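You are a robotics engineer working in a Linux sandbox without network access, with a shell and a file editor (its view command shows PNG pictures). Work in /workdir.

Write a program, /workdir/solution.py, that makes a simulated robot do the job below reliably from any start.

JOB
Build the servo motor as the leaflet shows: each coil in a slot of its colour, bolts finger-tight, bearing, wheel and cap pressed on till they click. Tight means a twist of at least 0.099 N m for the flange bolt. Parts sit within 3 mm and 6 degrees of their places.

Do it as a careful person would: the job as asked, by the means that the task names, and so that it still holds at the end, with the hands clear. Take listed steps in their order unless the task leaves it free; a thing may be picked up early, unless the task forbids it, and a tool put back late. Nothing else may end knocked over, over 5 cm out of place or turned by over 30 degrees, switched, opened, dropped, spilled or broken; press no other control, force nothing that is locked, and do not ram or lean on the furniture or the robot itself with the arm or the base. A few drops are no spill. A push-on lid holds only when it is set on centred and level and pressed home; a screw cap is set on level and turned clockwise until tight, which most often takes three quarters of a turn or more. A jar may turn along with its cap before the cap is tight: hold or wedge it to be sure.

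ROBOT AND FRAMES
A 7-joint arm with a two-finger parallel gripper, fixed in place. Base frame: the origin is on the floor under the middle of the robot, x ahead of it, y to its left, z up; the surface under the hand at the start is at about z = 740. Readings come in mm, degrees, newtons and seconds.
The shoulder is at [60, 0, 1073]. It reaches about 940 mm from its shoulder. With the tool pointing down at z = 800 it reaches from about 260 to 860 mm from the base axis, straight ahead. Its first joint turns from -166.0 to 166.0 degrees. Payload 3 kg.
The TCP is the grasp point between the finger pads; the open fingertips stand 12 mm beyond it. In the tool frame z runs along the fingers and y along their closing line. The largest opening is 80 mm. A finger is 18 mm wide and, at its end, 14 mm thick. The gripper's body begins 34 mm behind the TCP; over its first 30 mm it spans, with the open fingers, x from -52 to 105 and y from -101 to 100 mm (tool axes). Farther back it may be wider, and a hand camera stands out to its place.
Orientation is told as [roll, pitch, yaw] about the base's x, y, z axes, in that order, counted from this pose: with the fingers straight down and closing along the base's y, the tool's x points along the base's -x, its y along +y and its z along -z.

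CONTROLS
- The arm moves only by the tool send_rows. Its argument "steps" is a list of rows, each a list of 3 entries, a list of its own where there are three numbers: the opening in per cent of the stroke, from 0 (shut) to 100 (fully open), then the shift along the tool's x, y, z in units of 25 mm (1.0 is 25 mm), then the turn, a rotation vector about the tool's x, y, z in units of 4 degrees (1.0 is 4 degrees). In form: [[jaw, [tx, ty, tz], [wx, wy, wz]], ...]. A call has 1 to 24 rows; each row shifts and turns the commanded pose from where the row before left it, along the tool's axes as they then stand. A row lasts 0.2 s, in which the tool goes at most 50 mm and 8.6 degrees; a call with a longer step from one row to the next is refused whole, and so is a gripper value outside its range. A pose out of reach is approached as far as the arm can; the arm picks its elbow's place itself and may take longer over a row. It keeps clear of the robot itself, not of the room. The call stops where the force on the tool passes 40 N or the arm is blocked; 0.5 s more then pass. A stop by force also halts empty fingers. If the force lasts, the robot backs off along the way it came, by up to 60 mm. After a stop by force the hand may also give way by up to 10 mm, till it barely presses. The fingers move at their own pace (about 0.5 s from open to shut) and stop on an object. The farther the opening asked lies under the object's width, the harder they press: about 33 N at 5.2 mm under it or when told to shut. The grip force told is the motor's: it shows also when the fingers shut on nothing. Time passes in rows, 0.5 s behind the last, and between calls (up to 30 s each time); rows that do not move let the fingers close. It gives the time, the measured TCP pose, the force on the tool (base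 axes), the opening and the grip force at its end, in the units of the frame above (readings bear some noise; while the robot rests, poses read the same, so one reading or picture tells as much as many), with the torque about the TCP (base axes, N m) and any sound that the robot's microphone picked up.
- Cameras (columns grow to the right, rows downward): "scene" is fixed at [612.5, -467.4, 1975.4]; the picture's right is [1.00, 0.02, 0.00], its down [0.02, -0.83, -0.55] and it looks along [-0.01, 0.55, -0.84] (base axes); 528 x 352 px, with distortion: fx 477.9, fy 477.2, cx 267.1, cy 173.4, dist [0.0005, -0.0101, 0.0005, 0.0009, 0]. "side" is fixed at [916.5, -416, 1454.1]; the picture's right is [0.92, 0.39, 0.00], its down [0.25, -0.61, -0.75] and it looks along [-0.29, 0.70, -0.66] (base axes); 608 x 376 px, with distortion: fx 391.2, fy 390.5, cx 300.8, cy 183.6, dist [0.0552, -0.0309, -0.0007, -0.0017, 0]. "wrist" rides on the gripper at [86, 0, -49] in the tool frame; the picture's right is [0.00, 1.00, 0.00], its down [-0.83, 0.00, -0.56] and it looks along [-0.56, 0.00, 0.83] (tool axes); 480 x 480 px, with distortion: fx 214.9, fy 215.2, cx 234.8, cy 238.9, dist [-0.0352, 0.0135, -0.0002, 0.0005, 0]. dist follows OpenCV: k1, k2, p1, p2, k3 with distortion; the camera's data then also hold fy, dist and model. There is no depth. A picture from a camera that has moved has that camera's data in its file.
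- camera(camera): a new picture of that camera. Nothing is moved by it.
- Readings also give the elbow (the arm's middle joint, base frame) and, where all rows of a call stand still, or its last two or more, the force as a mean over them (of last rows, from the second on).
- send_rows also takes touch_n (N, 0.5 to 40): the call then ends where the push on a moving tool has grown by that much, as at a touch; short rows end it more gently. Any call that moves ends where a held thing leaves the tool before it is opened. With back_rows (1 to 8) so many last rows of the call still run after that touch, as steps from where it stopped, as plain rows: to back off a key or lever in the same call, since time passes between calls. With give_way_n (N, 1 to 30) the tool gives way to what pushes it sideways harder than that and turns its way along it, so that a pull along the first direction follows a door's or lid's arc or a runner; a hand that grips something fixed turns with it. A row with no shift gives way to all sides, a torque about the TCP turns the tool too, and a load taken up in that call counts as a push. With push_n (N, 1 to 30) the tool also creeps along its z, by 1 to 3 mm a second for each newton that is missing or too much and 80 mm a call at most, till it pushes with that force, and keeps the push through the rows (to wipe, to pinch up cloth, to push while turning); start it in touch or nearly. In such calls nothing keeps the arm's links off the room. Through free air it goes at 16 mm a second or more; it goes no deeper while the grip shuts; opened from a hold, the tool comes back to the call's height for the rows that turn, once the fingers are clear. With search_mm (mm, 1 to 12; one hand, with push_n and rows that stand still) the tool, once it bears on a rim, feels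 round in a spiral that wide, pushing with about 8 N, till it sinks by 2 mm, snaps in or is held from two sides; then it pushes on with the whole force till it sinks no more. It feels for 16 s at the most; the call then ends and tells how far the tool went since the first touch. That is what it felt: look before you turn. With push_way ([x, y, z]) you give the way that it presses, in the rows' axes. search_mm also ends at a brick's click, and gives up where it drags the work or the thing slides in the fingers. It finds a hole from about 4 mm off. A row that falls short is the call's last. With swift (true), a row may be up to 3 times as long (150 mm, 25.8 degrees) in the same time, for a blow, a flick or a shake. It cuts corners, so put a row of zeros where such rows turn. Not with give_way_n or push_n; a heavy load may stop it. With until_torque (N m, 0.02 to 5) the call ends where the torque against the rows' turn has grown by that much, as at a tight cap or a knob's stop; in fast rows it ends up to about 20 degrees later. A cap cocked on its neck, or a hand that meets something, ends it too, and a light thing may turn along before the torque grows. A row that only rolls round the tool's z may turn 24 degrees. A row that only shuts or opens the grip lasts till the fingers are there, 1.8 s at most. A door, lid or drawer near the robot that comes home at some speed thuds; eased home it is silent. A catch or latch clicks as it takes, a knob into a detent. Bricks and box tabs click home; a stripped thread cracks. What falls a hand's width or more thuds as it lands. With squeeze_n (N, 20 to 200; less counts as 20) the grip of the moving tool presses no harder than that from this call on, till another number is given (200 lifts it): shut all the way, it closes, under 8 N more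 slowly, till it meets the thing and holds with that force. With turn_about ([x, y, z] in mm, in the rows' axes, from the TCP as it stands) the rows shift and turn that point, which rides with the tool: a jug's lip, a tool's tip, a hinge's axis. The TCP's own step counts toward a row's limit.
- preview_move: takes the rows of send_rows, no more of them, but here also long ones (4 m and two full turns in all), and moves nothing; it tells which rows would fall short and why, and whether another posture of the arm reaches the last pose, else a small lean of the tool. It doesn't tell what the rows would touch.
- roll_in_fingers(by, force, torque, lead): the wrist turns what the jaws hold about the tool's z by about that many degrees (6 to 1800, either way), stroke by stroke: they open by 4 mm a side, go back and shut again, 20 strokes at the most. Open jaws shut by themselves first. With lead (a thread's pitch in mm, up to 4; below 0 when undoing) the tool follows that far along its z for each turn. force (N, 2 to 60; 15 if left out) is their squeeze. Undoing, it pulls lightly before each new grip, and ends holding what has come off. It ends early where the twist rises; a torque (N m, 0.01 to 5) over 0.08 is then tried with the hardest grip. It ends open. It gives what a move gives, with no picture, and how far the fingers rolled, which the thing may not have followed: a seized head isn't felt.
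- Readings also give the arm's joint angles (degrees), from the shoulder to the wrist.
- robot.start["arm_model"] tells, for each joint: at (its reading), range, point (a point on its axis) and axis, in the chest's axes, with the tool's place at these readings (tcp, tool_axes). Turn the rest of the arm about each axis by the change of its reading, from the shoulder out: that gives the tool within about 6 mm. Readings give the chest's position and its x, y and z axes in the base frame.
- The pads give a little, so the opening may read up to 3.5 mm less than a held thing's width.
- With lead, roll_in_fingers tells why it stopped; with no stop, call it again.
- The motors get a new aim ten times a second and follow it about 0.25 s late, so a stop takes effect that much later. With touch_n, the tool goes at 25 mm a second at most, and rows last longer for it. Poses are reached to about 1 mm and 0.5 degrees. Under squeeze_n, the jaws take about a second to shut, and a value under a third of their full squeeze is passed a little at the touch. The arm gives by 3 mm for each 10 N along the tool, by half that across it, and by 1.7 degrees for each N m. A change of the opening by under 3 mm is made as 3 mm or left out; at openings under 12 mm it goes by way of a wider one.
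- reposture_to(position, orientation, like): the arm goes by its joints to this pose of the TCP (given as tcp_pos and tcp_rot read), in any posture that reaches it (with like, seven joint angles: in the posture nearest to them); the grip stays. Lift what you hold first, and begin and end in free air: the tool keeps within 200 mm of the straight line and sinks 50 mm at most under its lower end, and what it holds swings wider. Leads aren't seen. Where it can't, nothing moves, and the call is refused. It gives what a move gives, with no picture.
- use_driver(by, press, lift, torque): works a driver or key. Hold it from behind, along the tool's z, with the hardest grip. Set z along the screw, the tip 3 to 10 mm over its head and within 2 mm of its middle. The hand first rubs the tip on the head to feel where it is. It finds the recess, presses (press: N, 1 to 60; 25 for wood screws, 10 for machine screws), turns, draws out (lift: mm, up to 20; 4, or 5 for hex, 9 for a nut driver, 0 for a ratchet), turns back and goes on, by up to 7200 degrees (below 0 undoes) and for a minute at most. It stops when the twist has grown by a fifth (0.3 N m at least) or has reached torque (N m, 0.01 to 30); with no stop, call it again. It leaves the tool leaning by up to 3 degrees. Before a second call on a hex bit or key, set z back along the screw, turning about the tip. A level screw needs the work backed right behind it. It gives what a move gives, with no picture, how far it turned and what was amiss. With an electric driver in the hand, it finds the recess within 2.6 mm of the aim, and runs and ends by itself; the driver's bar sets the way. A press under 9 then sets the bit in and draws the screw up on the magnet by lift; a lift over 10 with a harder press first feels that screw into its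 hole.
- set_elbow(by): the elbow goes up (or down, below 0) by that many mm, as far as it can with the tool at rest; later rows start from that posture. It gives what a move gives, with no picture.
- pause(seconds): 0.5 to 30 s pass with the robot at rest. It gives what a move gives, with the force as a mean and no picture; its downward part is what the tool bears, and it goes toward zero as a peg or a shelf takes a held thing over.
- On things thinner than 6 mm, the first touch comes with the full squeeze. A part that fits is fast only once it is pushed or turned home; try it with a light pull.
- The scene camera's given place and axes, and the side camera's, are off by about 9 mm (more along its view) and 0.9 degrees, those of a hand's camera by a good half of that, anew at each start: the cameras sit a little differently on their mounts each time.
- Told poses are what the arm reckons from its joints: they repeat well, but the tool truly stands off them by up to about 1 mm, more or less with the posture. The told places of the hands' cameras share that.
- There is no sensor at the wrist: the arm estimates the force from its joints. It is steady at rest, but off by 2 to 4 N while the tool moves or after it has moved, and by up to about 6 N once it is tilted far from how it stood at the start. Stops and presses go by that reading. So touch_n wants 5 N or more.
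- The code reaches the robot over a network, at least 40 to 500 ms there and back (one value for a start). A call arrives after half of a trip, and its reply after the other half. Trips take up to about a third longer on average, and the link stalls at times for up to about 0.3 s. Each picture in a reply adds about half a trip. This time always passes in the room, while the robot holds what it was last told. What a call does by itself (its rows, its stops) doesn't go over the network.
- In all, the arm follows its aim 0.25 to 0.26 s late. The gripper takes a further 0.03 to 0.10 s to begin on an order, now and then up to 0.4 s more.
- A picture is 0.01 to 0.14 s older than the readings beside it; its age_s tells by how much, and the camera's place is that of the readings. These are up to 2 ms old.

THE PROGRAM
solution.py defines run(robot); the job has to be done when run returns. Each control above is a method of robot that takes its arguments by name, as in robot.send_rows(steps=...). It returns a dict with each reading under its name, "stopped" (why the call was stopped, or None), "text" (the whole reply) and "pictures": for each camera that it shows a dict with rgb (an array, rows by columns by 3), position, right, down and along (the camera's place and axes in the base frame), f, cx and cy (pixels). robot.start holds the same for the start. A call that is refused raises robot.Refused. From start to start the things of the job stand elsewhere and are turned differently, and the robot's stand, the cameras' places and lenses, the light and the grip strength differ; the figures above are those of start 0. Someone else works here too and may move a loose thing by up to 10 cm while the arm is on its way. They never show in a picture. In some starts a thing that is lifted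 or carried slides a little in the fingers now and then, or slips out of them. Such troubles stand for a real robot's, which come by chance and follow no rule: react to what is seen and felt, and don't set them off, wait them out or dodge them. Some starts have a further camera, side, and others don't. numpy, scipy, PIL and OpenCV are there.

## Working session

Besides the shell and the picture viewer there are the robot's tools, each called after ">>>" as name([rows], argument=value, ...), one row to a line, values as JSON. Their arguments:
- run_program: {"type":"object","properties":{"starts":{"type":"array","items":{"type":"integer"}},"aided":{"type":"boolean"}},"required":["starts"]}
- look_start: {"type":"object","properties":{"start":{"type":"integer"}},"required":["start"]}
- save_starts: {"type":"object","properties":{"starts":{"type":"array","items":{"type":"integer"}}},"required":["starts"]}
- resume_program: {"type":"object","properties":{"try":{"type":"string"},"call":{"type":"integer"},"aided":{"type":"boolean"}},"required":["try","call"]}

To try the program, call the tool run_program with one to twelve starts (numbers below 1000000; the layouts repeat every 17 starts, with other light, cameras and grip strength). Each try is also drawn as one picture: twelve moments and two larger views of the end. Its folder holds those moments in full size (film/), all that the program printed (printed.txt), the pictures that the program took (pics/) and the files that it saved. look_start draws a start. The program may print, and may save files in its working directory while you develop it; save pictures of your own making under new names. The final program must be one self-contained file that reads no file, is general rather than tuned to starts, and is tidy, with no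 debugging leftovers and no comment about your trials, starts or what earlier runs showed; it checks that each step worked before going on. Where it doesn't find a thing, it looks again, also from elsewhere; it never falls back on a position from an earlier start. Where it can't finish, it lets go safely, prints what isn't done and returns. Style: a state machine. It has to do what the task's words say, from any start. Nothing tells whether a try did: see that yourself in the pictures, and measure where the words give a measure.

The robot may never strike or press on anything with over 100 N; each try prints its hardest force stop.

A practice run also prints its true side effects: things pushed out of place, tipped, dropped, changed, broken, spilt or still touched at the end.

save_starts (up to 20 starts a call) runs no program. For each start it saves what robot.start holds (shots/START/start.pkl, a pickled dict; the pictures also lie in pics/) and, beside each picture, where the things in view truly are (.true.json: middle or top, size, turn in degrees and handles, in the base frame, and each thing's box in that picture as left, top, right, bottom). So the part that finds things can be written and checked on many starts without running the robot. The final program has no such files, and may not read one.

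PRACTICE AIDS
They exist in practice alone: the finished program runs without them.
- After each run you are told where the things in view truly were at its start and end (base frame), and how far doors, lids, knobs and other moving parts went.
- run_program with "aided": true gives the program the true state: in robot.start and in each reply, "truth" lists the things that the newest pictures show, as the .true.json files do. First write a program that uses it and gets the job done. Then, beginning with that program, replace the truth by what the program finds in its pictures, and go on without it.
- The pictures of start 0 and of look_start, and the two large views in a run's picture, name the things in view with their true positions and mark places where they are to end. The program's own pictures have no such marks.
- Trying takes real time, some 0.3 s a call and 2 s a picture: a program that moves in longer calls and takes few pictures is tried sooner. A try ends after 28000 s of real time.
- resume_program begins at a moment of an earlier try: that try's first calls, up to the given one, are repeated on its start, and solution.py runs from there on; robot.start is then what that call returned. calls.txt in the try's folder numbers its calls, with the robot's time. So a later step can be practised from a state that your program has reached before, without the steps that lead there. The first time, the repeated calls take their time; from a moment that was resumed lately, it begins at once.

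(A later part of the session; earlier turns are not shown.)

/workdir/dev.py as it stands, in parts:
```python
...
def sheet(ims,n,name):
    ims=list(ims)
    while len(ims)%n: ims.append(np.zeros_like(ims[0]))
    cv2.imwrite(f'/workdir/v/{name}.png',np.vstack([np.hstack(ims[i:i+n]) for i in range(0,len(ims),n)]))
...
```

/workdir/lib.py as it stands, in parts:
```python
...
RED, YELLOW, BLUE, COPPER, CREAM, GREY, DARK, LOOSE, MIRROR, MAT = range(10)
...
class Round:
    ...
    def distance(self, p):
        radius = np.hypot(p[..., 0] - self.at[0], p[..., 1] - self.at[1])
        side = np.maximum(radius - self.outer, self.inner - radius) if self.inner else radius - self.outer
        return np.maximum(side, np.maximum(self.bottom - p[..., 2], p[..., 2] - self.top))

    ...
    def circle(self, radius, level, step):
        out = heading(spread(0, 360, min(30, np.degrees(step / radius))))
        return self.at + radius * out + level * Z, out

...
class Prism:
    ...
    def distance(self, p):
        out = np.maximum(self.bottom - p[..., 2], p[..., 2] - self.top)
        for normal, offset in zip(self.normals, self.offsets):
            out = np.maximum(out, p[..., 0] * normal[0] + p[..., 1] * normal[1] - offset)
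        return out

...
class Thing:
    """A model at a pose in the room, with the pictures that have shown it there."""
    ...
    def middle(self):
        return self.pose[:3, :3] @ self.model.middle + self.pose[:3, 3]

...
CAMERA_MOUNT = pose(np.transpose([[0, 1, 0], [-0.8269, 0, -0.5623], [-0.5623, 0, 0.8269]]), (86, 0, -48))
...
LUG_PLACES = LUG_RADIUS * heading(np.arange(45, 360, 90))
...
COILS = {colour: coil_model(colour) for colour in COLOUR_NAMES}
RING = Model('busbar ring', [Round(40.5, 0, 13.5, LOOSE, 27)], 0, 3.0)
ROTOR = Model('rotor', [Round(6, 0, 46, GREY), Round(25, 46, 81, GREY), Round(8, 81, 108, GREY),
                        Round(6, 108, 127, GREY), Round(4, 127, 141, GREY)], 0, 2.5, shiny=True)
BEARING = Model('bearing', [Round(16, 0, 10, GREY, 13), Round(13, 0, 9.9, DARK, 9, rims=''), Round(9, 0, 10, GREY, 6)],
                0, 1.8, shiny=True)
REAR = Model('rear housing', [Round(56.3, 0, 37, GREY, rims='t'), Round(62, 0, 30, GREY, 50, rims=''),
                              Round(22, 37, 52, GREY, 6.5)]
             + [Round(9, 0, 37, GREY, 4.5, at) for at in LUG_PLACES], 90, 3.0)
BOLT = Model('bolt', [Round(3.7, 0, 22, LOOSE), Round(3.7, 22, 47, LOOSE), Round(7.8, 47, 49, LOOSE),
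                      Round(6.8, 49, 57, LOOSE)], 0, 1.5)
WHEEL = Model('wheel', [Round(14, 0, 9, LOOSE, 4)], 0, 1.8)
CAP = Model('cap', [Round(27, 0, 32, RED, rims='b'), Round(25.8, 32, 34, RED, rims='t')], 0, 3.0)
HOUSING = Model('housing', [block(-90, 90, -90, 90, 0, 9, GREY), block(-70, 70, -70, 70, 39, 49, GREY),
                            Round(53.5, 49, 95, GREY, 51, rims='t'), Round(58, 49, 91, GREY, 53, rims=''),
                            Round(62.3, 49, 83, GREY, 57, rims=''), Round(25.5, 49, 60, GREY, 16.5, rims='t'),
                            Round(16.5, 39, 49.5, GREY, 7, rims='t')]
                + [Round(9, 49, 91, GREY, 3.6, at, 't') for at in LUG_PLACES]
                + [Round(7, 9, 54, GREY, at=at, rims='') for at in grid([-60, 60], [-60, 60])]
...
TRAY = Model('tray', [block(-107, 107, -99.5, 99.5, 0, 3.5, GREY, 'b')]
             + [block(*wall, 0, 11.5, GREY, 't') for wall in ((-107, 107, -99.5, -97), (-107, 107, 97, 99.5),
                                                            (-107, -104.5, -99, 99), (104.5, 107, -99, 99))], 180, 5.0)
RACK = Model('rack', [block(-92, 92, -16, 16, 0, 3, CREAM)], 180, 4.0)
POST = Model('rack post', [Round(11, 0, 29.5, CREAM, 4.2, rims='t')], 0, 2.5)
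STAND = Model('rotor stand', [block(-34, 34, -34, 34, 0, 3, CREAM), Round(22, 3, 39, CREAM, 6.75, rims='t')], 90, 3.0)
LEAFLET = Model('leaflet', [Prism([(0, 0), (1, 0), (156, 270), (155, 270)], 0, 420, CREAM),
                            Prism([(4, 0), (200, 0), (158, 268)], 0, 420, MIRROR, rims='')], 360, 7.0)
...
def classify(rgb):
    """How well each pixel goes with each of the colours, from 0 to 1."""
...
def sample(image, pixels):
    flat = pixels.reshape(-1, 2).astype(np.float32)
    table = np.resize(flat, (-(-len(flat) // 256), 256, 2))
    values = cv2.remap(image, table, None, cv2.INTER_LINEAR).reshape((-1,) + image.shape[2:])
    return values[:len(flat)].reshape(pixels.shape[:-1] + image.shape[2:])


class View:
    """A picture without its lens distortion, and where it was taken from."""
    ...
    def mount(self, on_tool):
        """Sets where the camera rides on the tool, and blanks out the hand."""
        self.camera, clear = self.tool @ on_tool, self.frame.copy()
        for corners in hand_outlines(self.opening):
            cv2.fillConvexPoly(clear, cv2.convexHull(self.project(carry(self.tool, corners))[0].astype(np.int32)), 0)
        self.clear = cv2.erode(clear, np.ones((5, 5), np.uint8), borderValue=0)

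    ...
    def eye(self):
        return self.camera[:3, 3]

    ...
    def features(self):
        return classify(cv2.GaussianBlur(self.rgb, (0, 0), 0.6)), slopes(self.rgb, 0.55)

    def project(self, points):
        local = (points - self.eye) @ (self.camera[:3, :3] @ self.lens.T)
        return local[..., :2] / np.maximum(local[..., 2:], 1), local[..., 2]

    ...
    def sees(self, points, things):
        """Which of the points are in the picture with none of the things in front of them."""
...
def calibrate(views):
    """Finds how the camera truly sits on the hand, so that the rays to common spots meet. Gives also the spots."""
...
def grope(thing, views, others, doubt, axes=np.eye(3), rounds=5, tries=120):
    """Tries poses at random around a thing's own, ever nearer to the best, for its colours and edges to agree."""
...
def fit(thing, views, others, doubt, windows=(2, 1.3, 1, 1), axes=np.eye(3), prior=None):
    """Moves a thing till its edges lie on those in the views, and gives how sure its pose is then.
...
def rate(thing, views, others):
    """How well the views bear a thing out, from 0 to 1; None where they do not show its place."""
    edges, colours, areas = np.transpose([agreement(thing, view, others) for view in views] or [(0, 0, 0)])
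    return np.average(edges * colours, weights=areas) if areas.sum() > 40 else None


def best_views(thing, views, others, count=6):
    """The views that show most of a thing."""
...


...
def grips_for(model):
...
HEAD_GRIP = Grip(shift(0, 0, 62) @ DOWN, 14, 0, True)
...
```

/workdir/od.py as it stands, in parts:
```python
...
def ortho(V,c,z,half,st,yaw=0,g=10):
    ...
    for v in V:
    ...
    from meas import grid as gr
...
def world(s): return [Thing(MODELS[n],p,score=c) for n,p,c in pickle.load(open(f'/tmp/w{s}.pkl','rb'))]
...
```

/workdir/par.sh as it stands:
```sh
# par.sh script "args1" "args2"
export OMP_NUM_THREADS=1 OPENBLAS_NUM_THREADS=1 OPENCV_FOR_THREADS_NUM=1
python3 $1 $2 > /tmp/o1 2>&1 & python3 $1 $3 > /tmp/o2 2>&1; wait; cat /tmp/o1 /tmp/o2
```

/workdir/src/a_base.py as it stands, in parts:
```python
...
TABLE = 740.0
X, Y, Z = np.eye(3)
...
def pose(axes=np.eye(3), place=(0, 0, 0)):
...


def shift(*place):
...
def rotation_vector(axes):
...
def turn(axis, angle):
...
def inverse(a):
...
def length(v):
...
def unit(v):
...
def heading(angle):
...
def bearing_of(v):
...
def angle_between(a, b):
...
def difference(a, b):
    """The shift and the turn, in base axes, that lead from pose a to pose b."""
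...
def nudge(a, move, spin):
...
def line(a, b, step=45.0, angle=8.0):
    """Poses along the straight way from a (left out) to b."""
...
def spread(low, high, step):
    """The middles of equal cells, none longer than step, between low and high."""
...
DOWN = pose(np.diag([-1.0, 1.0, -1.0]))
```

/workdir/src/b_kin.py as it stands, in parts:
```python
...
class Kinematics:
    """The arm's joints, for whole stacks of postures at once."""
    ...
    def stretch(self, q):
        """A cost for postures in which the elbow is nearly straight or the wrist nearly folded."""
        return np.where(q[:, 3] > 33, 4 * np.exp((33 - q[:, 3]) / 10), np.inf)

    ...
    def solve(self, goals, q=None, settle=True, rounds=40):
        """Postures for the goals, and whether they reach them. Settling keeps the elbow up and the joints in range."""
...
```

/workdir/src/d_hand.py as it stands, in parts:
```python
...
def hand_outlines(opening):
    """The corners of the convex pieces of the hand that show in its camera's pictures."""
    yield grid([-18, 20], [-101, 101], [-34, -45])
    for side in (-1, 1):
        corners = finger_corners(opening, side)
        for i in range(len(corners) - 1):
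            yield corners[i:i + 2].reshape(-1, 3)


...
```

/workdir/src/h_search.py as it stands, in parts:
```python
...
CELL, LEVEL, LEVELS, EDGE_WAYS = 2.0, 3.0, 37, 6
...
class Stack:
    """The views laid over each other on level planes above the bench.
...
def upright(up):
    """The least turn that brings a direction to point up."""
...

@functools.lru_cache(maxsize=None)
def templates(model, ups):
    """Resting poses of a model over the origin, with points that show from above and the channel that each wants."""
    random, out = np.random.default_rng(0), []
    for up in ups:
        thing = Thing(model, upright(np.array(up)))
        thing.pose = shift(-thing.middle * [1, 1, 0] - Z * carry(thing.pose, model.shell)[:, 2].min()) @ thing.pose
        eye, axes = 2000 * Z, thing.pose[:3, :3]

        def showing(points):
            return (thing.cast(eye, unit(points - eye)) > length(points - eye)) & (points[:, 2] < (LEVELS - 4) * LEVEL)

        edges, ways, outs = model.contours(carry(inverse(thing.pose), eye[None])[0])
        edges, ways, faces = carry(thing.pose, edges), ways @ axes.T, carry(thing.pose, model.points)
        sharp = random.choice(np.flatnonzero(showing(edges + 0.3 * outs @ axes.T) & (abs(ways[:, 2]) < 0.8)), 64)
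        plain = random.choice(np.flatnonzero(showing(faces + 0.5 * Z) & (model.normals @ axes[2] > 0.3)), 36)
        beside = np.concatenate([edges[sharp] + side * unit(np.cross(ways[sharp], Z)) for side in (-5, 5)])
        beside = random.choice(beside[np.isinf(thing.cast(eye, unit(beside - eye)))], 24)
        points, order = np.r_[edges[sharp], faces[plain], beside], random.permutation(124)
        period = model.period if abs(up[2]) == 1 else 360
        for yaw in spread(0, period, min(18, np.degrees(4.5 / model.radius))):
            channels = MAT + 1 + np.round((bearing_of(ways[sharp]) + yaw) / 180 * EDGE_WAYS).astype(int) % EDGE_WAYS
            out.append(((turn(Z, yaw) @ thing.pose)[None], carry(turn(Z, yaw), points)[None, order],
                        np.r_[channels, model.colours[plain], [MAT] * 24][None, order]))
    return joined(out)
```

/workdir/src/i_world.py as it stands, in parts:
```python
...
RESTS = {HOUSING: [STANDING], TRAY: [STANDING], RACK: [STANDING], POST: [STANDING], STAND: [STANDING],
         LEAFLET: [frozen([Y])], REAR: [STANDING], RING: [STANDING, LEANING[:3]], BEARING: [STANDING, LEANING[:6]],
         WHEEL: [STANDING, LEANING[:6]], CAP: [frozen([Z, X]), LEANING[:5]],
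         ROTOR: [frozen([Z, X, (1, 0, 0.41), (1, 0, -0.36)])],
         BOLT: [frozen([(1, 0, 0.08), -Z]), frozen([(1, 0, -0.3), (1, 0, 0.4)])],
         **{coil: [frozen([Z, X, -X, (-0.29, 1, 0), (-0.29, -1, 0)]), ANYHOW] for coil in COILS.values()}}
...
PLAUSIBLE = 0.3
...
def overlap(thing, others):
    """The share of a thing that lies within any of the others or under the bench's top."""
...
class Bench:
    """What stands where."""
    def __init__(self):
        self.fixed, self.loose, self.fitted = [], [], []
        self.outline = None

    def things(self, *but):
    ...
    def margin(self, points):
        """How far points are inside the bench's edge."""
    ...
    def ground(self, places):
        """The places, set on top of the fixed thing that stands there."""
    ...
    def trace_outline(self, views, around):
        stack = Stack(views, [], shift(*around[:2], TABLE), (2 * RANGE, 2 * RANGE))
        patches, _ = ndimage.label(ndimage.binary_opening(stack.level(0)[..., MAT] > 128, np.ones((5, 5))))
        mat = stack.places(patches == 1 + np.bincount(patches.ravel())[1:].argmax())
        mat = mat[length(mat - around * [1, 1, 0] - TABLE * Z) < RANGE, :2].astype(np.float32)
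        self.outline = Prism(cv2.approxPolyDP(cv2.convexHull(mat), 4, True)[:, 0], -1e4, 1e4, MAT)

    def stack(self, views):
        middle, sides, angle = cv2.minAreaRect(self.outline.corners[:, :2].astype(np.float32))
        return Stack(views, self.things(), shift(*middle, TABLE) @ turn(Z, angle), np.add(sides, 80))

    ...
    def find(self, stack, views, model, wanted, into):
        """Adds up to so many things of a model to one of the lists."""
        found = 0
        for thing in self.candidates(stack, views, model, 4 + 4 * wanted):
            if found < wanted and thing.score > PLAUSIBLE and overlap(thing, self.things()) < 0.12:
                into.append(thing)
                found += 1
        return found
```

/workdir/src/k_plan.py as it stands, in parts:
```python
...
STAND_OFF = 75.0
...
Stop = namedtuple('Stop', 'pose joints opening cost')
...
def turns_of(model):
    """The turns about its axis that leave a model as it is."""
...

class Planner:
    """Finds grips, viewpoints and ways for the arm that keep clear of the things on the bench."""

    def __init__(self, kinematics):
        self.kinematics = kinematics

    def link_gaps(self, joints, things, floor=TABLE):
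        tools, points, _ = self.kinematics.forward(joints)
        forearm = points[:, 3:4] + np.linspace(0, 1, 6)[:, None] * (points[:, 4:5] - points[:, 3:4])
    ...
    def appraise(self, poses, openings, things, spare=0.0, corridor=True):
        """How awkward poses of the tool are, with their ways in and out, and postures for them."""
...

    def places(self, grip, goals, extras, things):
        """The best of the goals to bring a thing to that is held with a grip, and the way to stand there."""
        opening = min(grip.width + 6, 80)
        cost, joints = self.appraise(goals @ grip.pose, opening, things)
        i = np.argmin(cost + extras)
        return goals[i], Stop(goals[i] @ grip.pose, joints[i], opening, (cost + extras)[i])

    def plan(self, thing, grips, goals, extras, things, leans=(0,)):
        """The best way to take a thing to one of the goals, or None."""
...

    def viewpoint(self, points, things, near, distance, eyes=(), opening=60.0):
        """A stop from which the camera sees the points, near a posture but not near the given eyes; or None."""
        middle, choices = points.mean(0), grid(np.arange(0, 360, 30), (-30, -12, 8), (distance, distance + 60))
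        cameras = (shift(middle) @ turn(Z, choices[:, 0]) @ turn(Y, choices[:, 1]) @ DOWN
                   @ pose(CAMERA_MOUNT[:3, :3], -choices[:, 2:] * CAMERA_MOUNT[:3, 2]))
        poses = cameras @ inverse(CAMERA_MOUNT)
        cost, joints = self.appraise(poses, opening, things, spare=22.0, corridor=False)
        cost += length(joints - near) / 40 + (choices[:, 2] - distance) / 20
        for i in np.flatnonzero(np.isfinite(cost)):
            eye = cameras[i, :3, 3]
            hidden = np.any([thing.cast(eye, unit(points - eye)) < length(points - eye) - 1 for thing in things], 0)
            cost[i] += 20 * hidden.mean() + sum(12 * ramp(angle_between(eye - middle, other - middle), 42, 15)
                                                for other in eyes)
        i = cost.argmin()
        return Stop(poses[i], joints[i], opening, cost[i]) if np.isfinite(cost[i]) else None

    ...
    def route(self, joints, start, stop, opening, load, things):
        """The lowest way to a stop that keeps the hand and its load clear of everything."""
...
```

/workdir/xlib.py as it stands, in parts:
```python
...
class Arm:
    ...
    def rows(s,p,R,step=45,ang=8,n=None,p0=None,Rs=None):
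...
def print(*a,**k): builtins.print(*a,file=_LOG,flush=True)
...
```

```bash
cd /workdir && sed -i 's/q\[:, 3\] > 33, 4 \* np.exp((33 - q\[:, 3\]) \/ 10)/q[:, 3] > 45, 4 * np.exp((45 - q[:, 3]) \/ 10)/; s/nearly straight or the wrist nearly folded/nearly straight/' src/b_kin.py
cat > src/l_arm.py <<'E'


# ------------------------------------------------------------------------------------------------------------ the arm

class Arm:
    """The robot's controls, in terms of poses."""

    def __init__(self, robot):
        self.robot, self.mount, self.jaw = robot, CAMERA_MOUNT, 100.0
        self.clicked = False
        self.read(robot.start)

    def read(self, reply):
        self.pose = pose(Rotation.from_euler('xyz', reply['tcp_rot'], degrees=True).as_matrix(), reply['tcp_pos']) @ DOWN
        self.joints, self.force = np.array(reply['joint angles']), np.array(reply['contact_force'])
        self.opening, self.stopped, self.text = reply['grip_width'], reply.get('stopped'), reply.get('text', '')
        self.clicked |= any(sound in self.text for sound in ('snap', 'click'))

    def row(self, step=np.eye(4)):
        return [float(self.jaw), (step[:3, 3] / 25).tolist(), (rotation_vector(step[:3, :3]) / 4).tolist()]

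    def send(self, rows, **options):
        """Runs the rows, and tells whether they ran to their end."""
        for i in range(0, len(rows), 24):
            self.read(self.robot.send_rows(steps=rows[i:i + 24], **options))
            if self.stopped:
                return False
        return True

    def follow(self, poses, **options):
        steps = inverse(np.concatenate([self.pose[None], poses[:-1]])) @ poses
        return self.send([self.row(step) for step in steps] + [self.row()], **options)

    def move(self, goal, step=30.0):
        return self.follow(line(self.pose, goal, step, 6.0))

    def creep(self, goal, touch=8.0, gentle=12.0):
        """Goes straight to the goal, over the last stretch very slowly, unless it touches something."""
        whole = max(length(difference(self.pose, goal)[0]), 1e-3)
        near = nudge(self.pose, *np.multiply(difference(self.pose, goal), max(0.0, 1 - gentle / whole)))
        return self.follow(np.concatenate([line(self.pose, near, 12.0, 4.0), line(near, goal, 2.5)]), touch_n=touch)

    def is_at(self, goal, within=4.0):
        move, spin = difference(self.pose, goal)
        return length(move) < within and length(spin) < within

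    def open_to(self, opening):
        self.jaw = min(opening / 0.8, 100.0)
        self.send([self.row()])

    def press(self, force, search=None):
        options = {'search_mm': search} if search else {}
        self.send([self.row()] * 8, push_n=force, push_way=(-self.pose[2, :3]).tolist(), **options)

    def unload(self, rest):
        """Rises till the tool bears on nothing harder than it did at rest."""
        for _ in range(4):
            push = self.force[2] - rest[2]
            if push > 3.5:
                self.move(shift(0.3 * push * Z) @ self.pose)

    def reposture(self, goal, joints):
        angles = Rotation.from_matrix((goal @ DOWN)[:3, :3]).as_euler('xyz', degrees=True)
        try:
            self.read(self.robot.reposture_to(position=goal[:3, 3].tolist(), orientation=angles.tolist(),
                                              like=joints.tolist()))
        except self.robot.Refused:
            pass

    def roll(self, angle, torque, lead):
        self.read(self.robot.roll_in_fingers(by=angle, force=20, torque=torque, lead=lead))
        self.jaw = self.opening / 0.8

    def look(self):
        view = View(self.robot.camera(camera='wrist')['pictures']['wrist'], self.pose, self.opening)
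        view.mount(self.mount)
        return view
E
python3 - <<'E'
p='/workdir/src/i_world.py';s=open(p).read()
s=s.replace('''        self.outline = None
''','''        self.outline, self.bare, self.mistakes = None, None, []

    def the(self, model):
        return next((thing for thing in self.things() if thing.model is model), None)
''')
s=s.replace('''        mat = stack.places(patches == 1 + np.bincount(patches.ravel())[1:].argmax())
''','''        patch = patches == 1 + np.bincount(patches.ravel())[1:].argmax()
        self.bare = stack.places((ndimage.distance_transform_edt(patch) * CELL > 40)
                                 & (np.indices(patch.shape) % 8 == 0).all(0))
        mat = stack.places(patch)
''')
s=s.replace('''    def stack(self, views):
        middle''','''    def stack(self, views, around=None):
        if around is not None:
            return Stack(views, self.things(), shift(*around[:2], TABLE), (440, 440))
        middle''')
s=s.replace('''            if found < wanted and thing.score > PLAUSIBLE and overlap(thing, self.things()) < 0.12:
''','''            known = any(model is other.model and length(thing.middle - other.middle) < 12 for other in self.mistakes)
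            if found < wanted and thing.score > PLAUSIBLE and overlap(thing, self.things()) < 0.12 and not known:
''')
s+='''
    def rested(self, thing):
        """The pose in which a thing rests by itself, if it is nearly in such a one."""
        for up in np.array(RESTS[thing.model][0]):
            lean = upright(thing.pose[:3, :3] @ up)
            level = shift(thing.middle) @ lean @ shift(-thing.middle) @ thing.pose
            drop = carry(level, thing.model.shell)[:, 2].min() - self.ground(thing.middle[None])[0, 2]
            if angle_between(lean[:3, 2], Z) < 5 and abs(drop) < 3:
                return shift(-drop * Z) @ level
        return None

    def confirm(self, thing, views):
        """Fits a loose thing to new views, also turned end for end, and tells how well they bear it out."""
        others, model = self.things(thing), thing.model
        flipped = thing.pose @ shift(model.middle) @ turn(X, 180) @ shift(-model.middle)
        trials = []
        for start in [thing.pose] + [flipped] * int(thing.tilt > 8):
            trial = Thing(model, start)
            doubt = (3, 3, 1.5, 2, 2, 8) if self.rested(trial) is not None else (3, 3, 3, 8, 8, 8)
            grope(trial, views, others, doubt)
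            fit(trial, views, others, doubt)
            trials.append(trial)
            if self.rested(trial) is not None and model is not BOLT:
                trials[-1] = Thing(model, self.rested(trial))
                fit(trials[-1], views, others, (3, 3, 0.5, 0.1, 0.1, 8))
        for trial in trials:
            trial.score = rate(trial, views, others)
        best = max(trials, key=lambda trial: trial.score or 0)
        if (best.score or 0) > PLAUSIBLE:
            thing.pose, thing.score = best.pose, best.score
        return best.score

    def take_stock(self, views, wanted, around=None):
        """Strikes the loose things that the views do not bear out, and looks in them for all that are missing."""
        for thing in list(self.loose):
            close = [view for view in best_views(thing, views, self.things(thing), 4)
                     if length(view.eye - thing.middle) < 420]
            if len(close) > 1 and (self.confirm(thing, close) or 1) < 0.7 * PLAUSIBLE:
                self.loose.remove(thing)
        for group in ([REAR, CAP, RING, ROTOR, *COILS.values()], [BEARING, WHEEL, BOLT]):
            missing = wanted - Counter(thing.model for thing in self.loose)
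            if any(missing[model] for model in group):
                stack = self.stack(views, around)
                for model in group:
                    if missing[model]:
                        self.find(stack, views, model, missing[model], self.loose)

    def free_spots(self, thing, base, count=3):
        """Places of bare mat with room all round, within easy reach of the base and not far from a thing."""
        room = self.margin(self.bare)
        for other in self.things(thing):
            for level in (2, 30):
                room = np.minimum(room, other.distance(self.bare + level * Z, 150.0))
        worth = (np.minimum(room, 110) - 0.15 * abs(length((self.bare - base)[:, :2]) - 540)
                 - 0.04 * length(self.bare - thing.middle))
        spots = []
        for _ in range(count):
            spots.append(self.bare[worth.argmax()])
            worth[length(self.bare - spots[-1]) < 70] = -np.inf
        return np.array(spots)


def read_slots(housing, views, others):
    """The directions of the nine slots in the housing's axes, and their colours, from the marks on its rim."""
    angles = np.arange(360)
    points = carry(housing.pose, 56 * heading(angles) + 91.3 * Z)
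    total, weight = np.zeros((360, 3)), np.full((360, 1), 1e-12)
    for view in views:
        pixels, depth = view.project(points)
        worth = (view.sees(points, [housing, *others]) / depth ** 3)[:, None]
        total, weight = total + worth * sample(view.features()[0], pixels)[:, :3], weight + worth
    marks = ndimage.uniform_filter1d(total / weight, 13, 0, mode='wrap')
    slots = max((angles[phase::40] for phase in range(0, 40, 10)), key=lambda slots: marks[slots].max(1).sum())
    _, shares = linear_sum_assignment(np.repeat(marks[slots], 3, 1), maximize=True)
    return list(zip(slots, shares // 3))
'''
open(p,'w').write(s)
E
cat > src/m_job.py <<'E'


# ------------------------------------------------------------------------------------------------------------ the job

Step = namedtuple('Step', 'model level entry push clicks')
"""A part's foot is at 'level' over the bench when it is home, and clear of the motor at 'entry'."""
STEPS = ([Step(COILS[colour], 52, 116, 10, False) for colour in (RED, YELLOW, BLUE) for _ in range(3)]
         + [Step(RING, 108, 117, 8, False), Step(ROTOR, 16, 125, 10, False), Step(BEARING, 126, 160, 30, True),
            Step(REAR, 91.5, 160, 12, False)] + [Step(BOLT, 91, 133, 8, False)] * 4
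         + [Step(WHEEL, 143, 160, 26, True), Step(CAP, 128.5, 160, 28, True)])
SLOT_RADIUS = 37.7
BOLT_TORQUE, BOLT_LEAD, BOLT_HOME = 0.2, 1.25, 81.5
PATIENCE = 14
Target = namedtuple('Target', 'goals extras entry push home')
"""Poses to bring a part to, their costs, the level that it is lowered from, the push, and whether it is home there."""


class Trouble(Exception):
    """A move has not gone as planned."""


class Job:
    """The state machine. Each state is a method that gives the next one."""

    def __init__(self, robot):
        self.start, self.arm, self.bench = robot.start, Arm(robot), Bench()
        self.planner = Planner(Kinematics(robot.start))
        self.base = self.planner.kinematics.shoulder * [1, 1, 0] + TABLE * Z
        self.steps, self.slots, self.loose_bolts = list(STEPS), [], []
        self.part = self.hold = self.plan = self.target = self.clue = None
        self.views, self.attempts, self.sweeps, self.failures = [], 0, 0, Counter()

    def run(self):
        state = self.survey
        while state:
            try:
                state = state()
            except Trouble:
                state = self.recover

    # Moving and looking

    def others(self):
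        return self.bench.things(self.part)

    def obstacles(self):
        return self.bench.things() if self.hold is None else self.others()

    def watch_load(self):
        if self.hold is not None:
            self.part.pose = self.arm.pose @ self.hold
            if self.arm.opening < self.plan.grip.width - 5:
                raise Trouble

    def travel(self, stop):
        arm = self.arm
        load = np.zeros((0, 3)) if self.hold is None else carry(self.hold, self.part.model.shell[::12])
        for _ in range(4):
            postures, poses = self.planner.route(arm.joints, arm.pose, stop, arm.opening, load, self.obstacles())
            arm.follow(poses[1:])
            self.watch_load()
            if 'force' in (arm.stopped or ''):
                raise Trouble
            move, spin = difference(poses, arm.pose)
            planned = postures[np.argmin(length(move) + 6 * length(spin))]
            if abs(arm.joints - planned).max() > (25 if arm.is_at(stop.pose, 8) else 8):
                arm.reposture(arm.pose, planned)
                self.watch_load()
            if arm.is_at(stop.pose, 8):
                return
        raise Trouble

    def beside(self, stop, tool):
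        """The stop at another pose of the tool, near a known one."""
        return stop._replace(pose=tool, joints=self.planner.kinematics.solve(tool[None], stop.joints, False)[0][0])

    def look_at(self, points, things, distance, count=1, eyes=()):
        """New views of the points from different sides."""
        views = []
        for _ in range(count):
            stop = self.planner.viewpoint(points, self.bench.things(), things, self.arm.joints, distance,
                                          [*eyes, *(view.eye for view in views)])
            if stop:
                self.arm.jaw = 100.0
                self.travel(stop)
                views.append(self.arm.look())
        return views

    def look_at_thing(self, thing, count=1, eyes=()):
        points = carry(thing.pose, thing.model.shell[::len(thing.model.shell) // 30])
        return self.look_at(points, self.bench.things(thing), 125 + thing.model.radius, count, eyes)

    def sweep(self):
        """Views of the whole bench: outward in one arc, and straight down in a wider one."""
        scene, angles = View(self.start['pictures']['scene']), np.arange(-150, 151, 5.0)
        places = self.base + heading(angles)[:, None] * np.arange(300, 900, 20.0)[:, None]
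        mat = angles[(sample(classify(scene.rgb), scene.project(places)[0])[..., MAT] > 128).mean(1) > 0.25]
        low, high = np.array([mat.min(), mat.max()]) + (0, 9, -9)[self.sweeps % 3]
        self.sweeps += 1
        inner = turn(Z, spread(low, high, 28)[::-1]) @ shift(390, 0, 275) @ DOWN
        outer = turn(Z, spread(low, high, 19)) @ shift(690, 0, 300) @ pose(np.c_[-Y, -X, -Z]) @ inverse(CAMERA_MOUNT)
        poses, views = shift(self.base) @ np.concatenate([inner, outer]), []
        self.arm.jaw = 100.0
        for tool, cost, joints in zip(poses, *self.planner.appraise(poses, 80, self.bench.things(), 10.0, False)):
            if np.isfinite(cost):
                self.travel(Stop(tool, joints, 80, cost))
                views.append(self.arm.look())
        return views

    def remount(self, views, mount):
        self.arm.mount = mount
        for view in views:
            view.mount(mount)

    def measure_in_hand(self, view):
        """Finds how the part sits in the fingers: about as expected, or slid."""
        axes, others, trials = self.arm.pose[:3, :3], self.others(), []
        for doubt in ((1, 0.3, 1, 1, 2.5, 1), (6, 0.4, 6, 1.5, 14, 1.5)):
            trial = Thing(self.part.model, self.arm.pose @ self.hold)
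            if trials:
                grope(trial, [view], others, doubt, axes, rounds=7)
            fit(trial, [view], others, doubt, axes=axes)
            trial.score = (rate(trial, [view], others) or 0) - 0.06 * len(trials)
            trials.append(trial)
        self.part.pose = max(trials, key=lambda trial: trial.score).pose
        self.hold = inverse(self.arm.pose) @ self.part.pose

    # Where parts go

    def seats(self):
        """The free places in the motor for the part of this step."""
        step, housing = self.steps[0], self.bench.the(HOUSING).pose
        if step.model is BOLT:
            holes = self.bench.the(REAR).pose @ shift(LUG_PLACES)
            seats = shift(holes[:, :3, 3] * [1, 1, 0] + (TABLE + step.level) * Z)
        elif step.model in COILS.values():
            angles = np.array([angle for angle, colour in self.slots if COILS[colour] is step.model], float)
            seats = housing @ turn(Z, angles) @ shift(SLOT_RADIUS, 0, step.level)
        else:
            seats = housing[None] @ shift(step.level * Z)
        taken = [thing.pose[:2, 3] for thing in self.bench.fitted if thing.model is step.model]
        return np.array([seat for seat in seats if all(length(seat[:2, 3] - place) > 12 for place in taken)])

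    def home(self):
        """Where the hand takes the part of this step. A bolt is let go when it is well into its hole."""
        step = self.steps[0]
        short = np.array([17.0, 20, 24]) if step.model is BOLT else np.zeros(1)
        goals = (self.seats()[:, None] @ turns_of(step.model)).reshape(-1, 4, 4)
        return Target((shift(short[:, None] * Z)[:, None] @ goals).reshape(-1, 4, 4),
                      np.repeat(short - short[0], len(goals)), TABLE + step.entry, step.push, True)

    def resting_places(self):
        """Where the part may be put down to be gripped anew, the most useful first."""
        model, stand = self.part.model, self.bench.the(STAND)
        spots = shift(self.bench.free_spots(self.part, self.base))[:, None] @ turn(Z, np.arange(0, 360, 30))
        if model is ROTOR and stand and (self.part.tilt > 8 or self.hold is not None):
            yield Target(stand.pose @ shift(6 * Z) @ turns_of(model), 0, TABLE + 43, 8, False)
        ups = {BOLT: [[(1, 0, 0.08), (-1, 0, 0.08)]], ROTOR: [[X, -X]], CAP: [[Z], [X, -X]]}.get(model, [[Z]])
        for group in ups + [[(-0.29, 1, 0), (-0.29, -1, 0)]] * (model in COILS.values()):
            rests = np.array([resting(model, up) for up in group])
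            yield Target((spots[:, :, None] @ rests).reshape(-1, 4, 4), 0, None, 0, False)

    # States

    def survey(self):
        """Looks over the bench, learns how the camera sits, and finds the motor, its slots and the parts."""
        bench, views = self.bench, self.sweep()
        self.remount(views, calibrate(views)[0])
        bench.trace_outline(views, self.base)
        stack = bench.stack(views)
        for model, count in ((HOUSING, 1), (LEAFLET, 1), (TRAY, 1), (RACK, 1), (STAND, 1), (POST, 4)):
            bench.find(stack, views, model, count, bench.fixed)
        housing = bench.the(HOUSING)
        if housing is None:
            bench.fixed.clear()
            return self.survey if self.sweeps < 3 else self.finish
        bench.take_stock(views, Counter([ROTOR]))
        close = self.look_at(carry(housing.pose, 56 * heading(spread(0, 360, 20)) + 96 * Z), [], 200, 5)
        views += close
        self.remount(views, calibrate(views)[0])
        fit(housing, close, bench.things(housing), (5, 5, 3, 0.01, 0.01, 3), (4, 3, 2, 1.3, 1, 1))
        up = np.mean([view.tool[2, :3] for view in close], 0)
        self.remount(views, shift(up / (up @ up) * (TABLE - housing.pose[2, 3])) @ self.arm.mount)
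        for thing in bench.fixed:
            seen = close if thing is housing else best_views(thing, views, bench.things(thing))
            fit(thing, seen, bench.things(thing), (3, 3, 1.5, 0.01, 0.01, 2))
        housing.pose = shift(*housing.pose[:2, 3], TABLE) @ turn(Z, bearing_of(housing.pose[:3, 0]))
        self.slots = read_slots(housing, close, bench.things(housing))
        bench.take_stock(views, self.wanted())
        return self.choose

    def wanted(self):
        return Counter(step.model for step in self.steps)

    def choose(self):
        """Takes up the next step of the leaflet, with the handiest of its parts."""
        self.part = self.hold = None
        self.attempts += 1
        if self.attempts > PATIENCE:
            return self.finish
        if self.loose_bolts and not self.wanted()[BOLT]:
            return self.tighten
        if not self.steps:
            return self.finish
        parts = [thing for thing in self.bench.loose if thing.model is self.steps[0].model]
        if not parts:
            return self.search
        self.part = min(parts, key=lambda thing: 500 * self.failures[thing] - 500 * thing.score
                        + length(thing.middle - self.base))
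        return self.inspect

    def search(self):
        """Looks for missing parts: around where one was last seen, or else all over the bench."""
        clue, self.clue = self.clue, None
        if clue is None:
            views = self.sweep()
        else:
            views = self.look_at(clue * [1, 1, 0] + 90 * heading(spread(0, 360, 30)) + (TABLE + 10) * Z,
                                 self.bench.things(), 250, 4)
        self.bench.take_stock(views, self.wanted(), clue)
        return self.choose

    def lose(self):
        """Notes that the part is not where it was thought to be."""
        self.bench.loose.remove(self.part)
        self.clue, self.part, self.hold = self.part.middle, None, None
        return self.search

    def inspect(self):
        """Takes a close look at the part."""
        self.views = self.look_at_thing(self.part, 1 if self.part.tilt < 8 else 2)
        if (self.bench.confirm(self.part, self.views) or 0) < PLAUSIBLE:
            return self.lose()
        return self.prepare

    def prepare(self):
        """Plans to take the part to the motor, or else to where it can be gripped better."""
        part, grips = self.part, grips_for(self.part.model)
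        leans = (0, 6, -6, 12, -12) if part.model in COILS.values() and part.tilt < 8 else (0,)
        options = [(self.home(), [grip for grip in grips if grip.final])] * (part.model is self.steps[0].model)
        for self.target, choice in options + [(target, grips) for target in self.resting_places()]:
            for lean in {(0,), leans}:
                self.plan = self.planner.plan(part, choice, self.target.goals, self.target.extras, self.others(), lean)
                if self.plan:
                    return self.approach
        self.failures[part] += 1
        return self.choose

    def approach(self):
        """Brings the open hand before the part, and makes sure that the part is still there."""
        part, pick, expected = self.part, self.plan.pick, self.part.pose
        self.arm.jaw = max(pick.opening, 50) / 0.8
        self.travel(self.beside(pick, pick.pose @ shift(0, 0, -STAND_OFF)))
        view = self.arm.look()
        self.views.append(view)
        self.bench.confirm(part, self.views)
        score = rate(part, [view], self.others())
        if score is not None and score < 0.7 * PLAUSIBLE:
            return self.lose()
        change = part.pose @ inverse(expected)
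        if length(carry(change, pick.pose[None, :3, 3])[0] - pick.pose[:3, 3]) > 4 and len(self.views) < 5:
            return self.prepare
        self.plan = self.plan._replace(pick=pick._replace(pose=followed(pick.pose, part, expected)))
        return self.grasp

    def grasp(self):
        """Closes in on the part, shuts the fingers on it and lifts it."""
        arm, pick, grip = self.arm, self.plan.pick, self.plan.grip
        arm.open_to(pick.opening)
        if not arm.creep(pick.pose) and not arm.is_at(pick.pose, 2.5):
            raise Trouble
        arm.open_to(0)
        if not -4.5 < arm.opening - grip.width < 2.5:
            raise Trouble
        self.hold = squared(inverse(arm.pose) @ self.part.pose, grip)
        arm.move(shift(60 * Z) @ arm.pose, 15.0)
        self.watch_load()
        self.measure_in_hand(arm.look())
        return self.carry

    def entry(self, goal):
        """The pose of the part from which it is lowered to a goal."""
        return shift((self.target.entry - goal[2, 3] if self.target.entry else 12) * Z) @ goal

    def carry(self):
        """Takes the part to just over its goal, and checks there how it sits in the fingers."""
        for _ in range(3):
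            grip = self.plan.grip._replace(pose=inverse(self.hold))
            goal, place = self.planner.places(grip, self.target.goals, self.target.extras, self.others(),
                                              self.arm.joints)
            if not np.isfinite(place.cost):
                return self.put_back
            self.plan = self.plan._replace(goal=goal, place=place)
            hover = shift(22 * Z) @ self.entry(goal) @ grip.pose
            if self.views is None and self.arm.is_at(hover, 12):
                return self.insert
            self.travel(self.beside(place, hover))
            view, self.views = self.arm.look(), None
            self.measure_in_hand(view)
            self.sight = self.sighting(view)
        return self.put_back

    def sighting(self, view):
        """How far from where it was reckoned the hand's camera now sees that which takes the part."""
        guide = self.bench.the({BEARING: ROTOR, REAR: ROTOR, BOLT: REAR, WHEEL: REAR, CAP: REAR}.get(self.part.model,
                                                                                                    HOUSING))
        if not self.target.home or guide is None:
            return np.zeros(3)
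        seen = Thing(guide.model, guide.pose)
        fit(seen, [view], self.bench.things(guide), (0.7, 0.7, 0.3, 0.01, 0.01, 0.1))
        return (seen.middle - guide.middle) * [1, 1, 0]

    def put_back(self):
        """Finds a place to put the part down, as it cannot go on with this grip."""
        grip = self.plan.grip._replace(pose=inverse(self.hold))
        self.failures[self.part] += 1
        if self.target.home:
            for self.target in self.resting_places():
                if np.isfinite(self.planner.places(grip, self.target.goals, 0, self.others())[1].cost):
                    return self.carry
        raise Trouble

    def insert(self):
        """Lowers the part by feel, and presses it home."""
        arm, target, goal = self.arm, self.target, shift(self.sight) @ self.plan.goal
        tool, entry = inverse(self.hold), self.entry(goal)
        if target.home and self.part.model in (BEARING, REAR) and self.bench.the(ROTOR):
            rotor = self.bench.the(ROTOR)
            entry = shift((carry(rotor.pose, ROTOR.height * Z[None])[0] + self.sight - entry[:3, 3]) * [1, 1, 0]) @ entry
        arm.move(shift(6 * Z) @ entry @ tool, 15.0)
        arm.move(entry @ tool)
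        rest, arm.clicked = arm.force, False
        clicks = target.home and self.steps[0].clicks

        def missing():
            self.watch_load()
            return self.part.pose[2, 3] - goal[2, 3]

        arm.creep(shift(-2.5 * Z) @ goal @ tool, 7.0)
        for search in (None, 3, 5) if clicks else (3, 5):
            if target.push and (not arm.clicked if clicks else missing() > 1.8):
                arm.press(target.push, search)
        seated = missing() < 2.5 or (clicks and arm.clicked) or not target.push
        arm.unload(rest)
        if seated:
            return self.release
        self.failures[self.part] += 1
        arm.move(shift((entry[2, 3] + 22 - self.part.pose[2, 3]) * Z) @ arm.pose, 12.0)
        self.watch_load()
        self.views = []
        return self.carry if self.failures[self.part] % 3 else self.put_back

    def release(self):
        """Lets go of the part and draws back."""
        arm = self.arm
        self.watch_load()
        arm.open_to(self.plan.place.opening)
        self.hold = None
        if self.part.model is BOLT:
            arm.open_to(24)
        arm.move(arm.pose @ shift(0, 0, -25), 10.0)
        arm.jaw = max(arm.jaw, 70.0)
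        arm.move(arm.pose @ shift(0, 0, 25 - STAND_OFF))
        return self.check if self.target.home else self.inspect

    def check(self):
        """Makes sure that the part sits in its place."""
        part, others = self.part, self.others()
        seat = min(self.seats(), key=lambda seat: length(seat[:3, 3] - part.pose[:3, 3]))
        seat = min(seat @ turns_of(part.model), key=lambda option: length(difference(option, part.pose)[1]))
        views = [self.arm.look()]
        if part.model in (ROTOR, BEARING, REAR, BOLT):
            views += self.look_at_thing(part, 1, [views[0].eye])
        part.pose = seat
        fit(part, views, others, (1.5, 1.5, 1.5, 1.5, 1.5, 2), (3, 2, 1.3, 1, 1))
        part.score = rate(part, views, others)
        self.bench.loose.remove(part)
        self.bench.fitted.append(part)
        self.loose_bolts += [part] * (part.model is BOLT)
        self.steps.pop(0)
        self.attempts = 0
        return self.choose

    def tighten(self):
        """Turns a bolt in with the fingers till it is tight."""
        arm, bolt = self.arm, self.loose_bolts[0]
        goals = shift(bolt.pose[:3, 3]) @ turns_of(BOLT)
        _, stop = self.planner.places(HEAD_GRIP, goals, 0, self.bench.things(bolt), arm.joints)
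        arm.jaw = 26 / 0.8
        self.travel(self.beside(stop, shift(40 * Z) @ stop.pose))
        arm.creep(stop.pose)
        for _ in range(4):
            arm.roll(1800, BOLT_TORQUE, BOLT_LEAD)
            if 'twist' in arm.text or arm.stopped:
                break
        arm.open_to(26)
        arm.move(shift(45 * Z) @ arm.pose, 15.0)
        bolt.pose = shift(*bolt.pose[:2, 3], TABLE + BOLT_HOME)
        self.loose_bolts.pop(0)
        self.attempts = 0
        return self.choose

    def recover(self):
        """Frees the hand after a mishap, and looks at the part again."""
        arm = self.arm
        if self.part is not None:
            self.failures[self.part] += 1
            arm.open_to(arm.opening + 12)
        self.hold = None
        arm.move(shift(50 * Z) @ arm.pose, 15.0)
        return self.choose if self.part is None else self.lose()

    def finish(self):
        """Takes the hand out of the way and tells what is left."""
        self.arm.move(shift(60 * Z) @ self.arm.pose)
        left = [f'{count} x {model.name}' for model, count in self.wanted().items()]
        left += [f'tightening {len(self.loose_bolts)} x bolt'] * bool(self.loose_bolts)
        print('Not done: ' + ', '.join(left) if left else 'The motor is built.')


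def run(robot):
    Job(robot).run()
E
python3 - <<'E'
p='/workdir/src/k_plan.py';s=open(p).read()
s=s.replace('''    def places(self, grip, goals, extras, things):''','''    def places(self, grip, goals, extras, things, near=None):''')
s=s.replace('''        i = np.argmin(cost + extras)
        return goals[i], Stop(goals[i] @ grip.pose, joints[i], opening, (cost + extras)[i])''','''        cost += extras + (0 if near is None else length(joints - near) / 40)
        i = cost.argmin()
        return goals[i], Stop(goals[i] @ grip.pose, joints[i], opening, cost[i])''')
s=s.replace("def viewpoint(self, points, things, near, distance, eyes=(), opening=60.0):","def viewpoint(self, points, things, screens, near, distance, eyes):")
s=s.replace("self.appraise(poses, opening, things, spare=22.0","self.appraise(poses, 80, things, spare=22.0").replace("Stop(poses[i], joints[i], opening, cost[i]) if","Stop(poses[i], joints[i], 80, cost[i]) if")
s=s.replace("- 1 for thing in things], 0)","- 1 for thing in screens], 0)")
s=s.replace('''class Planner:''','''def followed(tool, thing, before):
    """A tool's pose, moved along with a thing; a round thing's turn about its own axis counts for nothing."""
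    now = thing.pose
    if not thing.model.period:
        now = now @ turn(Z, difference(np.eye(4), inverse(now) @ before)[1][2])
    return now @ inverse(before) @ tool


def squared(hold, grip):
    """A thing's pose in the tool once the pads have centred it and laid it flat against them."""
    grasp = hold @ grip.pose
    lean = np.cross(grasp[:3, 1], Y)
    about = grasp[:3, 3]
    return shift(about * [1, 0, 1]) @ turn(unit(lean), angle_between(grasp[:3, 1], Y)) @ shift(-about) @ hold


class Planner:''')
open(p,'w').write(s)
p='/workdir/src/h_search.py';s=open(p).read()
s=s.replace('''        thing = Thing(model, upright(np.array(up)))
        thing.pose = shift(-thing.middle * [1, 1, 0] - Z * carry(thing.pose, model.shell)[:, 2].min()) @ thing.pose
''','''        thing = Thing(model, resting(model, up))
''')
s=s.replace('''@functools.lru_cache(maxsize=None)
def templates''','''def resting(model, up):
    """The pose of a model that rests on the ground over the origin with one of its directions pointing up."""
    lean = upright(np.array(up, float))
    return shift(-(lean[:3, :3] @ model.middle) * [1, 1, 0] - Z * carry(lean, model.shell)[:, 2].min()) @ lean


@functools.lru_cache(maxsize=None)
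def templates''')
open(p,'w').write(s)
E
sh build.sh
cat > pl.py <<'E'
from od import *
class R:
    def __init__(s,st): s.start=st
for s in map(int,sys.argv[1:]):
    V,M,P,T,st=survey(s);J=Job(R(st));B=J.bench;B.trace_outline(V,J.base)
    for t in world(s): (B.fixed if t.model in (HOUSING,LEAFLET,TRAY,RACK,POST,STAND) else B.loose).append(t)
    H=B.the(HOUSING);H.pose=shift(*H.pose[:2,3],TABLE)@turn(Z,bearing_of(H.pose[:3,0]))
    for t in B.loose:
        if B.rested(t) is not None: t.pose=B.rested(t)
    J.slots=read_slots(H,[v for v in V if v.tag=='motor'],B.things(H));print(s,'yaw',bearing_of(H.pose[:3,0]).round(1),J.slots[0][0],''.join('ryb'[c] for a,c in J.slots))
    while J.steps:
        J.attempts=0;J.loose_bolts=[]
        if J.choose()!=J.inspect: print('  none',J.steps.pop(0).model.name);continue
        for k in range(4):
            t=time.time();r=J.prepare();p=J.plan;pt=J.part
            if r!=J.approach: print('  FAIL',pt.model.name,pt.middle,round(pt.tilt),round(pt.score,2),f'{time.time()-t:.1f}s');break
            sl=lambda T:int(angle_between(T[:3,2],-Z))
            if p.cost>8 or not J.target.home or time.time()-t>4: print(f'  {pt.model.name[:6]} r{length((pt.middle-J.base)[:2]):.0f} t{pt.tilt:.0f} home={J.target.home} w{p.grip.width} grip{p.grip.cost:.1f} pick{p.pick.cost:.1f}/{sl(p.pick.pose)} place{p.place.cost:.1f}/{sl(p.place.pose)} {time.time()-t:.1f}s')
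            pt.pose=p.goal
            if J.target.home: break
        seat=min(J.seats(),key=lambda q:length(q[:3,3]-pt.pose[:3,3]))
        pt.pose=seat;B.loose.remove(pt);B.fitted.append(pt);J.steps.pop(0)
        if pt.model is BOLT and not J.wanted()[BOLT]:
            for b in B.fitted[-4:]: b.pose=shift(*b.pose[:2,3],TABLE+BOLT_HOME)
E
sh par.sh pl.py "0 2 4" "6 8 11"
```

```text
0 yaw 44.9 10 brybrybry
  red co r631 t0 home=False w30 grip16.4 pick2.8/10 place0.6/9 0.5s
  FAIL yellow coil [544.02 438.43 767.56] 177 0.29 0.3s
  busbar r773 t0 home=False w13.5 grip0.0 pick2.2/0 place0.5/0 2.9s
  rotor r866 t0 home=True w12 grip4.0 pick2.2/30 place2.2/29 1.0s
  rear h r891 t0 home=False w44 grip11.1 pick6.8/50 place2.6/50 1.4s
  bolt r430 t85 home=False w8 grip12.8 pick0.8/4 place0.6/4 0.5s
  bolt r559 t85 home=True w8 grip1.8 pick1.4/22 place5.6/62 5.1s
  bolt r576 t85 home=False w8 grip12.8 pick4.7/4 place0.6/4 0.4s
  bolt r559 t85 home=True w8 grip0.4 pick1.3/30 place6.6/55 7.5s
  FAIL bolt [645.87 649.4  749.13] 84 0.4 0.1s
  FAIL bolt [823.13 430.2  766.43] 100 0.38 0.1s
2 yaw 134.8 0 ybrybrybr
  red co r667 t0 home=True w21 grip0.0 pick7.8/6 place2.3/0 0.4s
  FAIL yellow coil [351.71 630.71 752.15] 90 0.58 0.1s
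  blue c r412 t0 home=True w21 grip0.0 pick5.9/0 place2.4/0 0.3s
  blue c r693 t0 home=True w21 grip0.4 pick6.1/10 place3.8/9 0.2s
  FAIL bolt [412.58 189.05 746.28] 85 0.39 0.2s
  bolt r398 t85 home=True w8 grip0.0 pick2.2/38 place7.8/46 5.9s
  FAIL bolt [378.79 461.2  746.28] 85 0.4 0.5s
4 yaw 90.0 0 ybrybrybr
  FAIL blue coil [827.84 -34.98 750.5 ] 90 0.02 0.3s
  busbar r827 t0 home=True w13.5 grip1.8 pick2.2/20 place4.4/19 1.2s
  FAIL rotor [ 821.12 -437.48  764.98] 90 0.42 0.6s
  FAIL bolt [507.49 -97.6  749.55] 87 0.49 0.3s
  bolt r513 t85 home=True w8 grip0.4 pick1.3/30 place5.8/55 4.4s
  FAIL bolt [ 762.67 -206.66  746.28] 85 0.33 0.4s
  FAIL bolt [ 809.13 -142.71  746.28] 85 0.38 0.3s
6 yaw 134.8 0 ybrybrybr
  yellow r437 t56 home=False w30 grip22.0 pick4.1/5 place2.9/50 0.3s
  FAIL yellow coil [186.07 735.82 751.21] 90 0.47 0.0s
  blue c r658 t0 home=True w21 grip0.4 pick6.5/9 place3.7/9 0.1s
  bolt r384 t85 home=True w8 grip1.8 pick8.2/22 place5.6/63 0.6s
  bolt r514 t85 home=True w8 grip1.8 pick1.5/22 place5.6/63 5.7s
  FAIL bolt [486.48 496.66 746.28] 85 0.33 0.3s
  FAIL bolt [422.28 570.35 746.28] 85 0.33 0.4s
8 yaw 135.0 0 ybrybrybr
  blue c r627 t0 home=False w30 grip16.0 pick11.3/12 place0.5/0 2.3s
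  bolt r297 t85 home=True w8 grip0.0 pick4.8/38 place6.2/46 5.2s
  FAIL bolt [403.38 210.98 746.28] 85 0.4 0.4s
  bolt r401 t85 home=True w8 grip0.0 pick4.7/38 place6.5/46 3.2s
  FAIL bolt [509.47 402.7  752.34] 108 0.33 0.2s
11 yaw 44.9 10 brybrybry
  red co r572 t0 home=True w21 grip1.8 pick7.5/19 place2.6/19 0.2s
  FAIL bolt [383.68 302.38 749.18] 88 0.45 0.1s
  bolt r436 t85 home=True w8 grip1.8 pick2.7/22 place5.6/62 2.3s
  FAIL bolt [759.98 488.72 761.63] 93 0.48 0.1s
  FAIL bolt [1117.92   36.83  746.28] 85 0.47 0.2s
```

```bash
cd /workdir && cat > a.py <<'E'
from od import *
ims=[]
for s in range(12):
    V,M,P,T,st=survey(s)
    c=np.mean([v.eye for v in V if v.tag=='motor'],0)
    b=np.array([t['centre'] for t in T if 'bolt' in t['name']])
    im=ortho(V,c[:2],8,330,1.65,0,1000)
    for p in b:
        u=(int((p[0]-c[0]+330)/1.65),int((330-(p[1]-c[1]))/1.65));cv2.circle(im,u,22,(255,0,255),1)
    ims.append(im[:400,:400])
sheet(ims,4,'a')
E
python3 a.py
```

```text
(no output)
```

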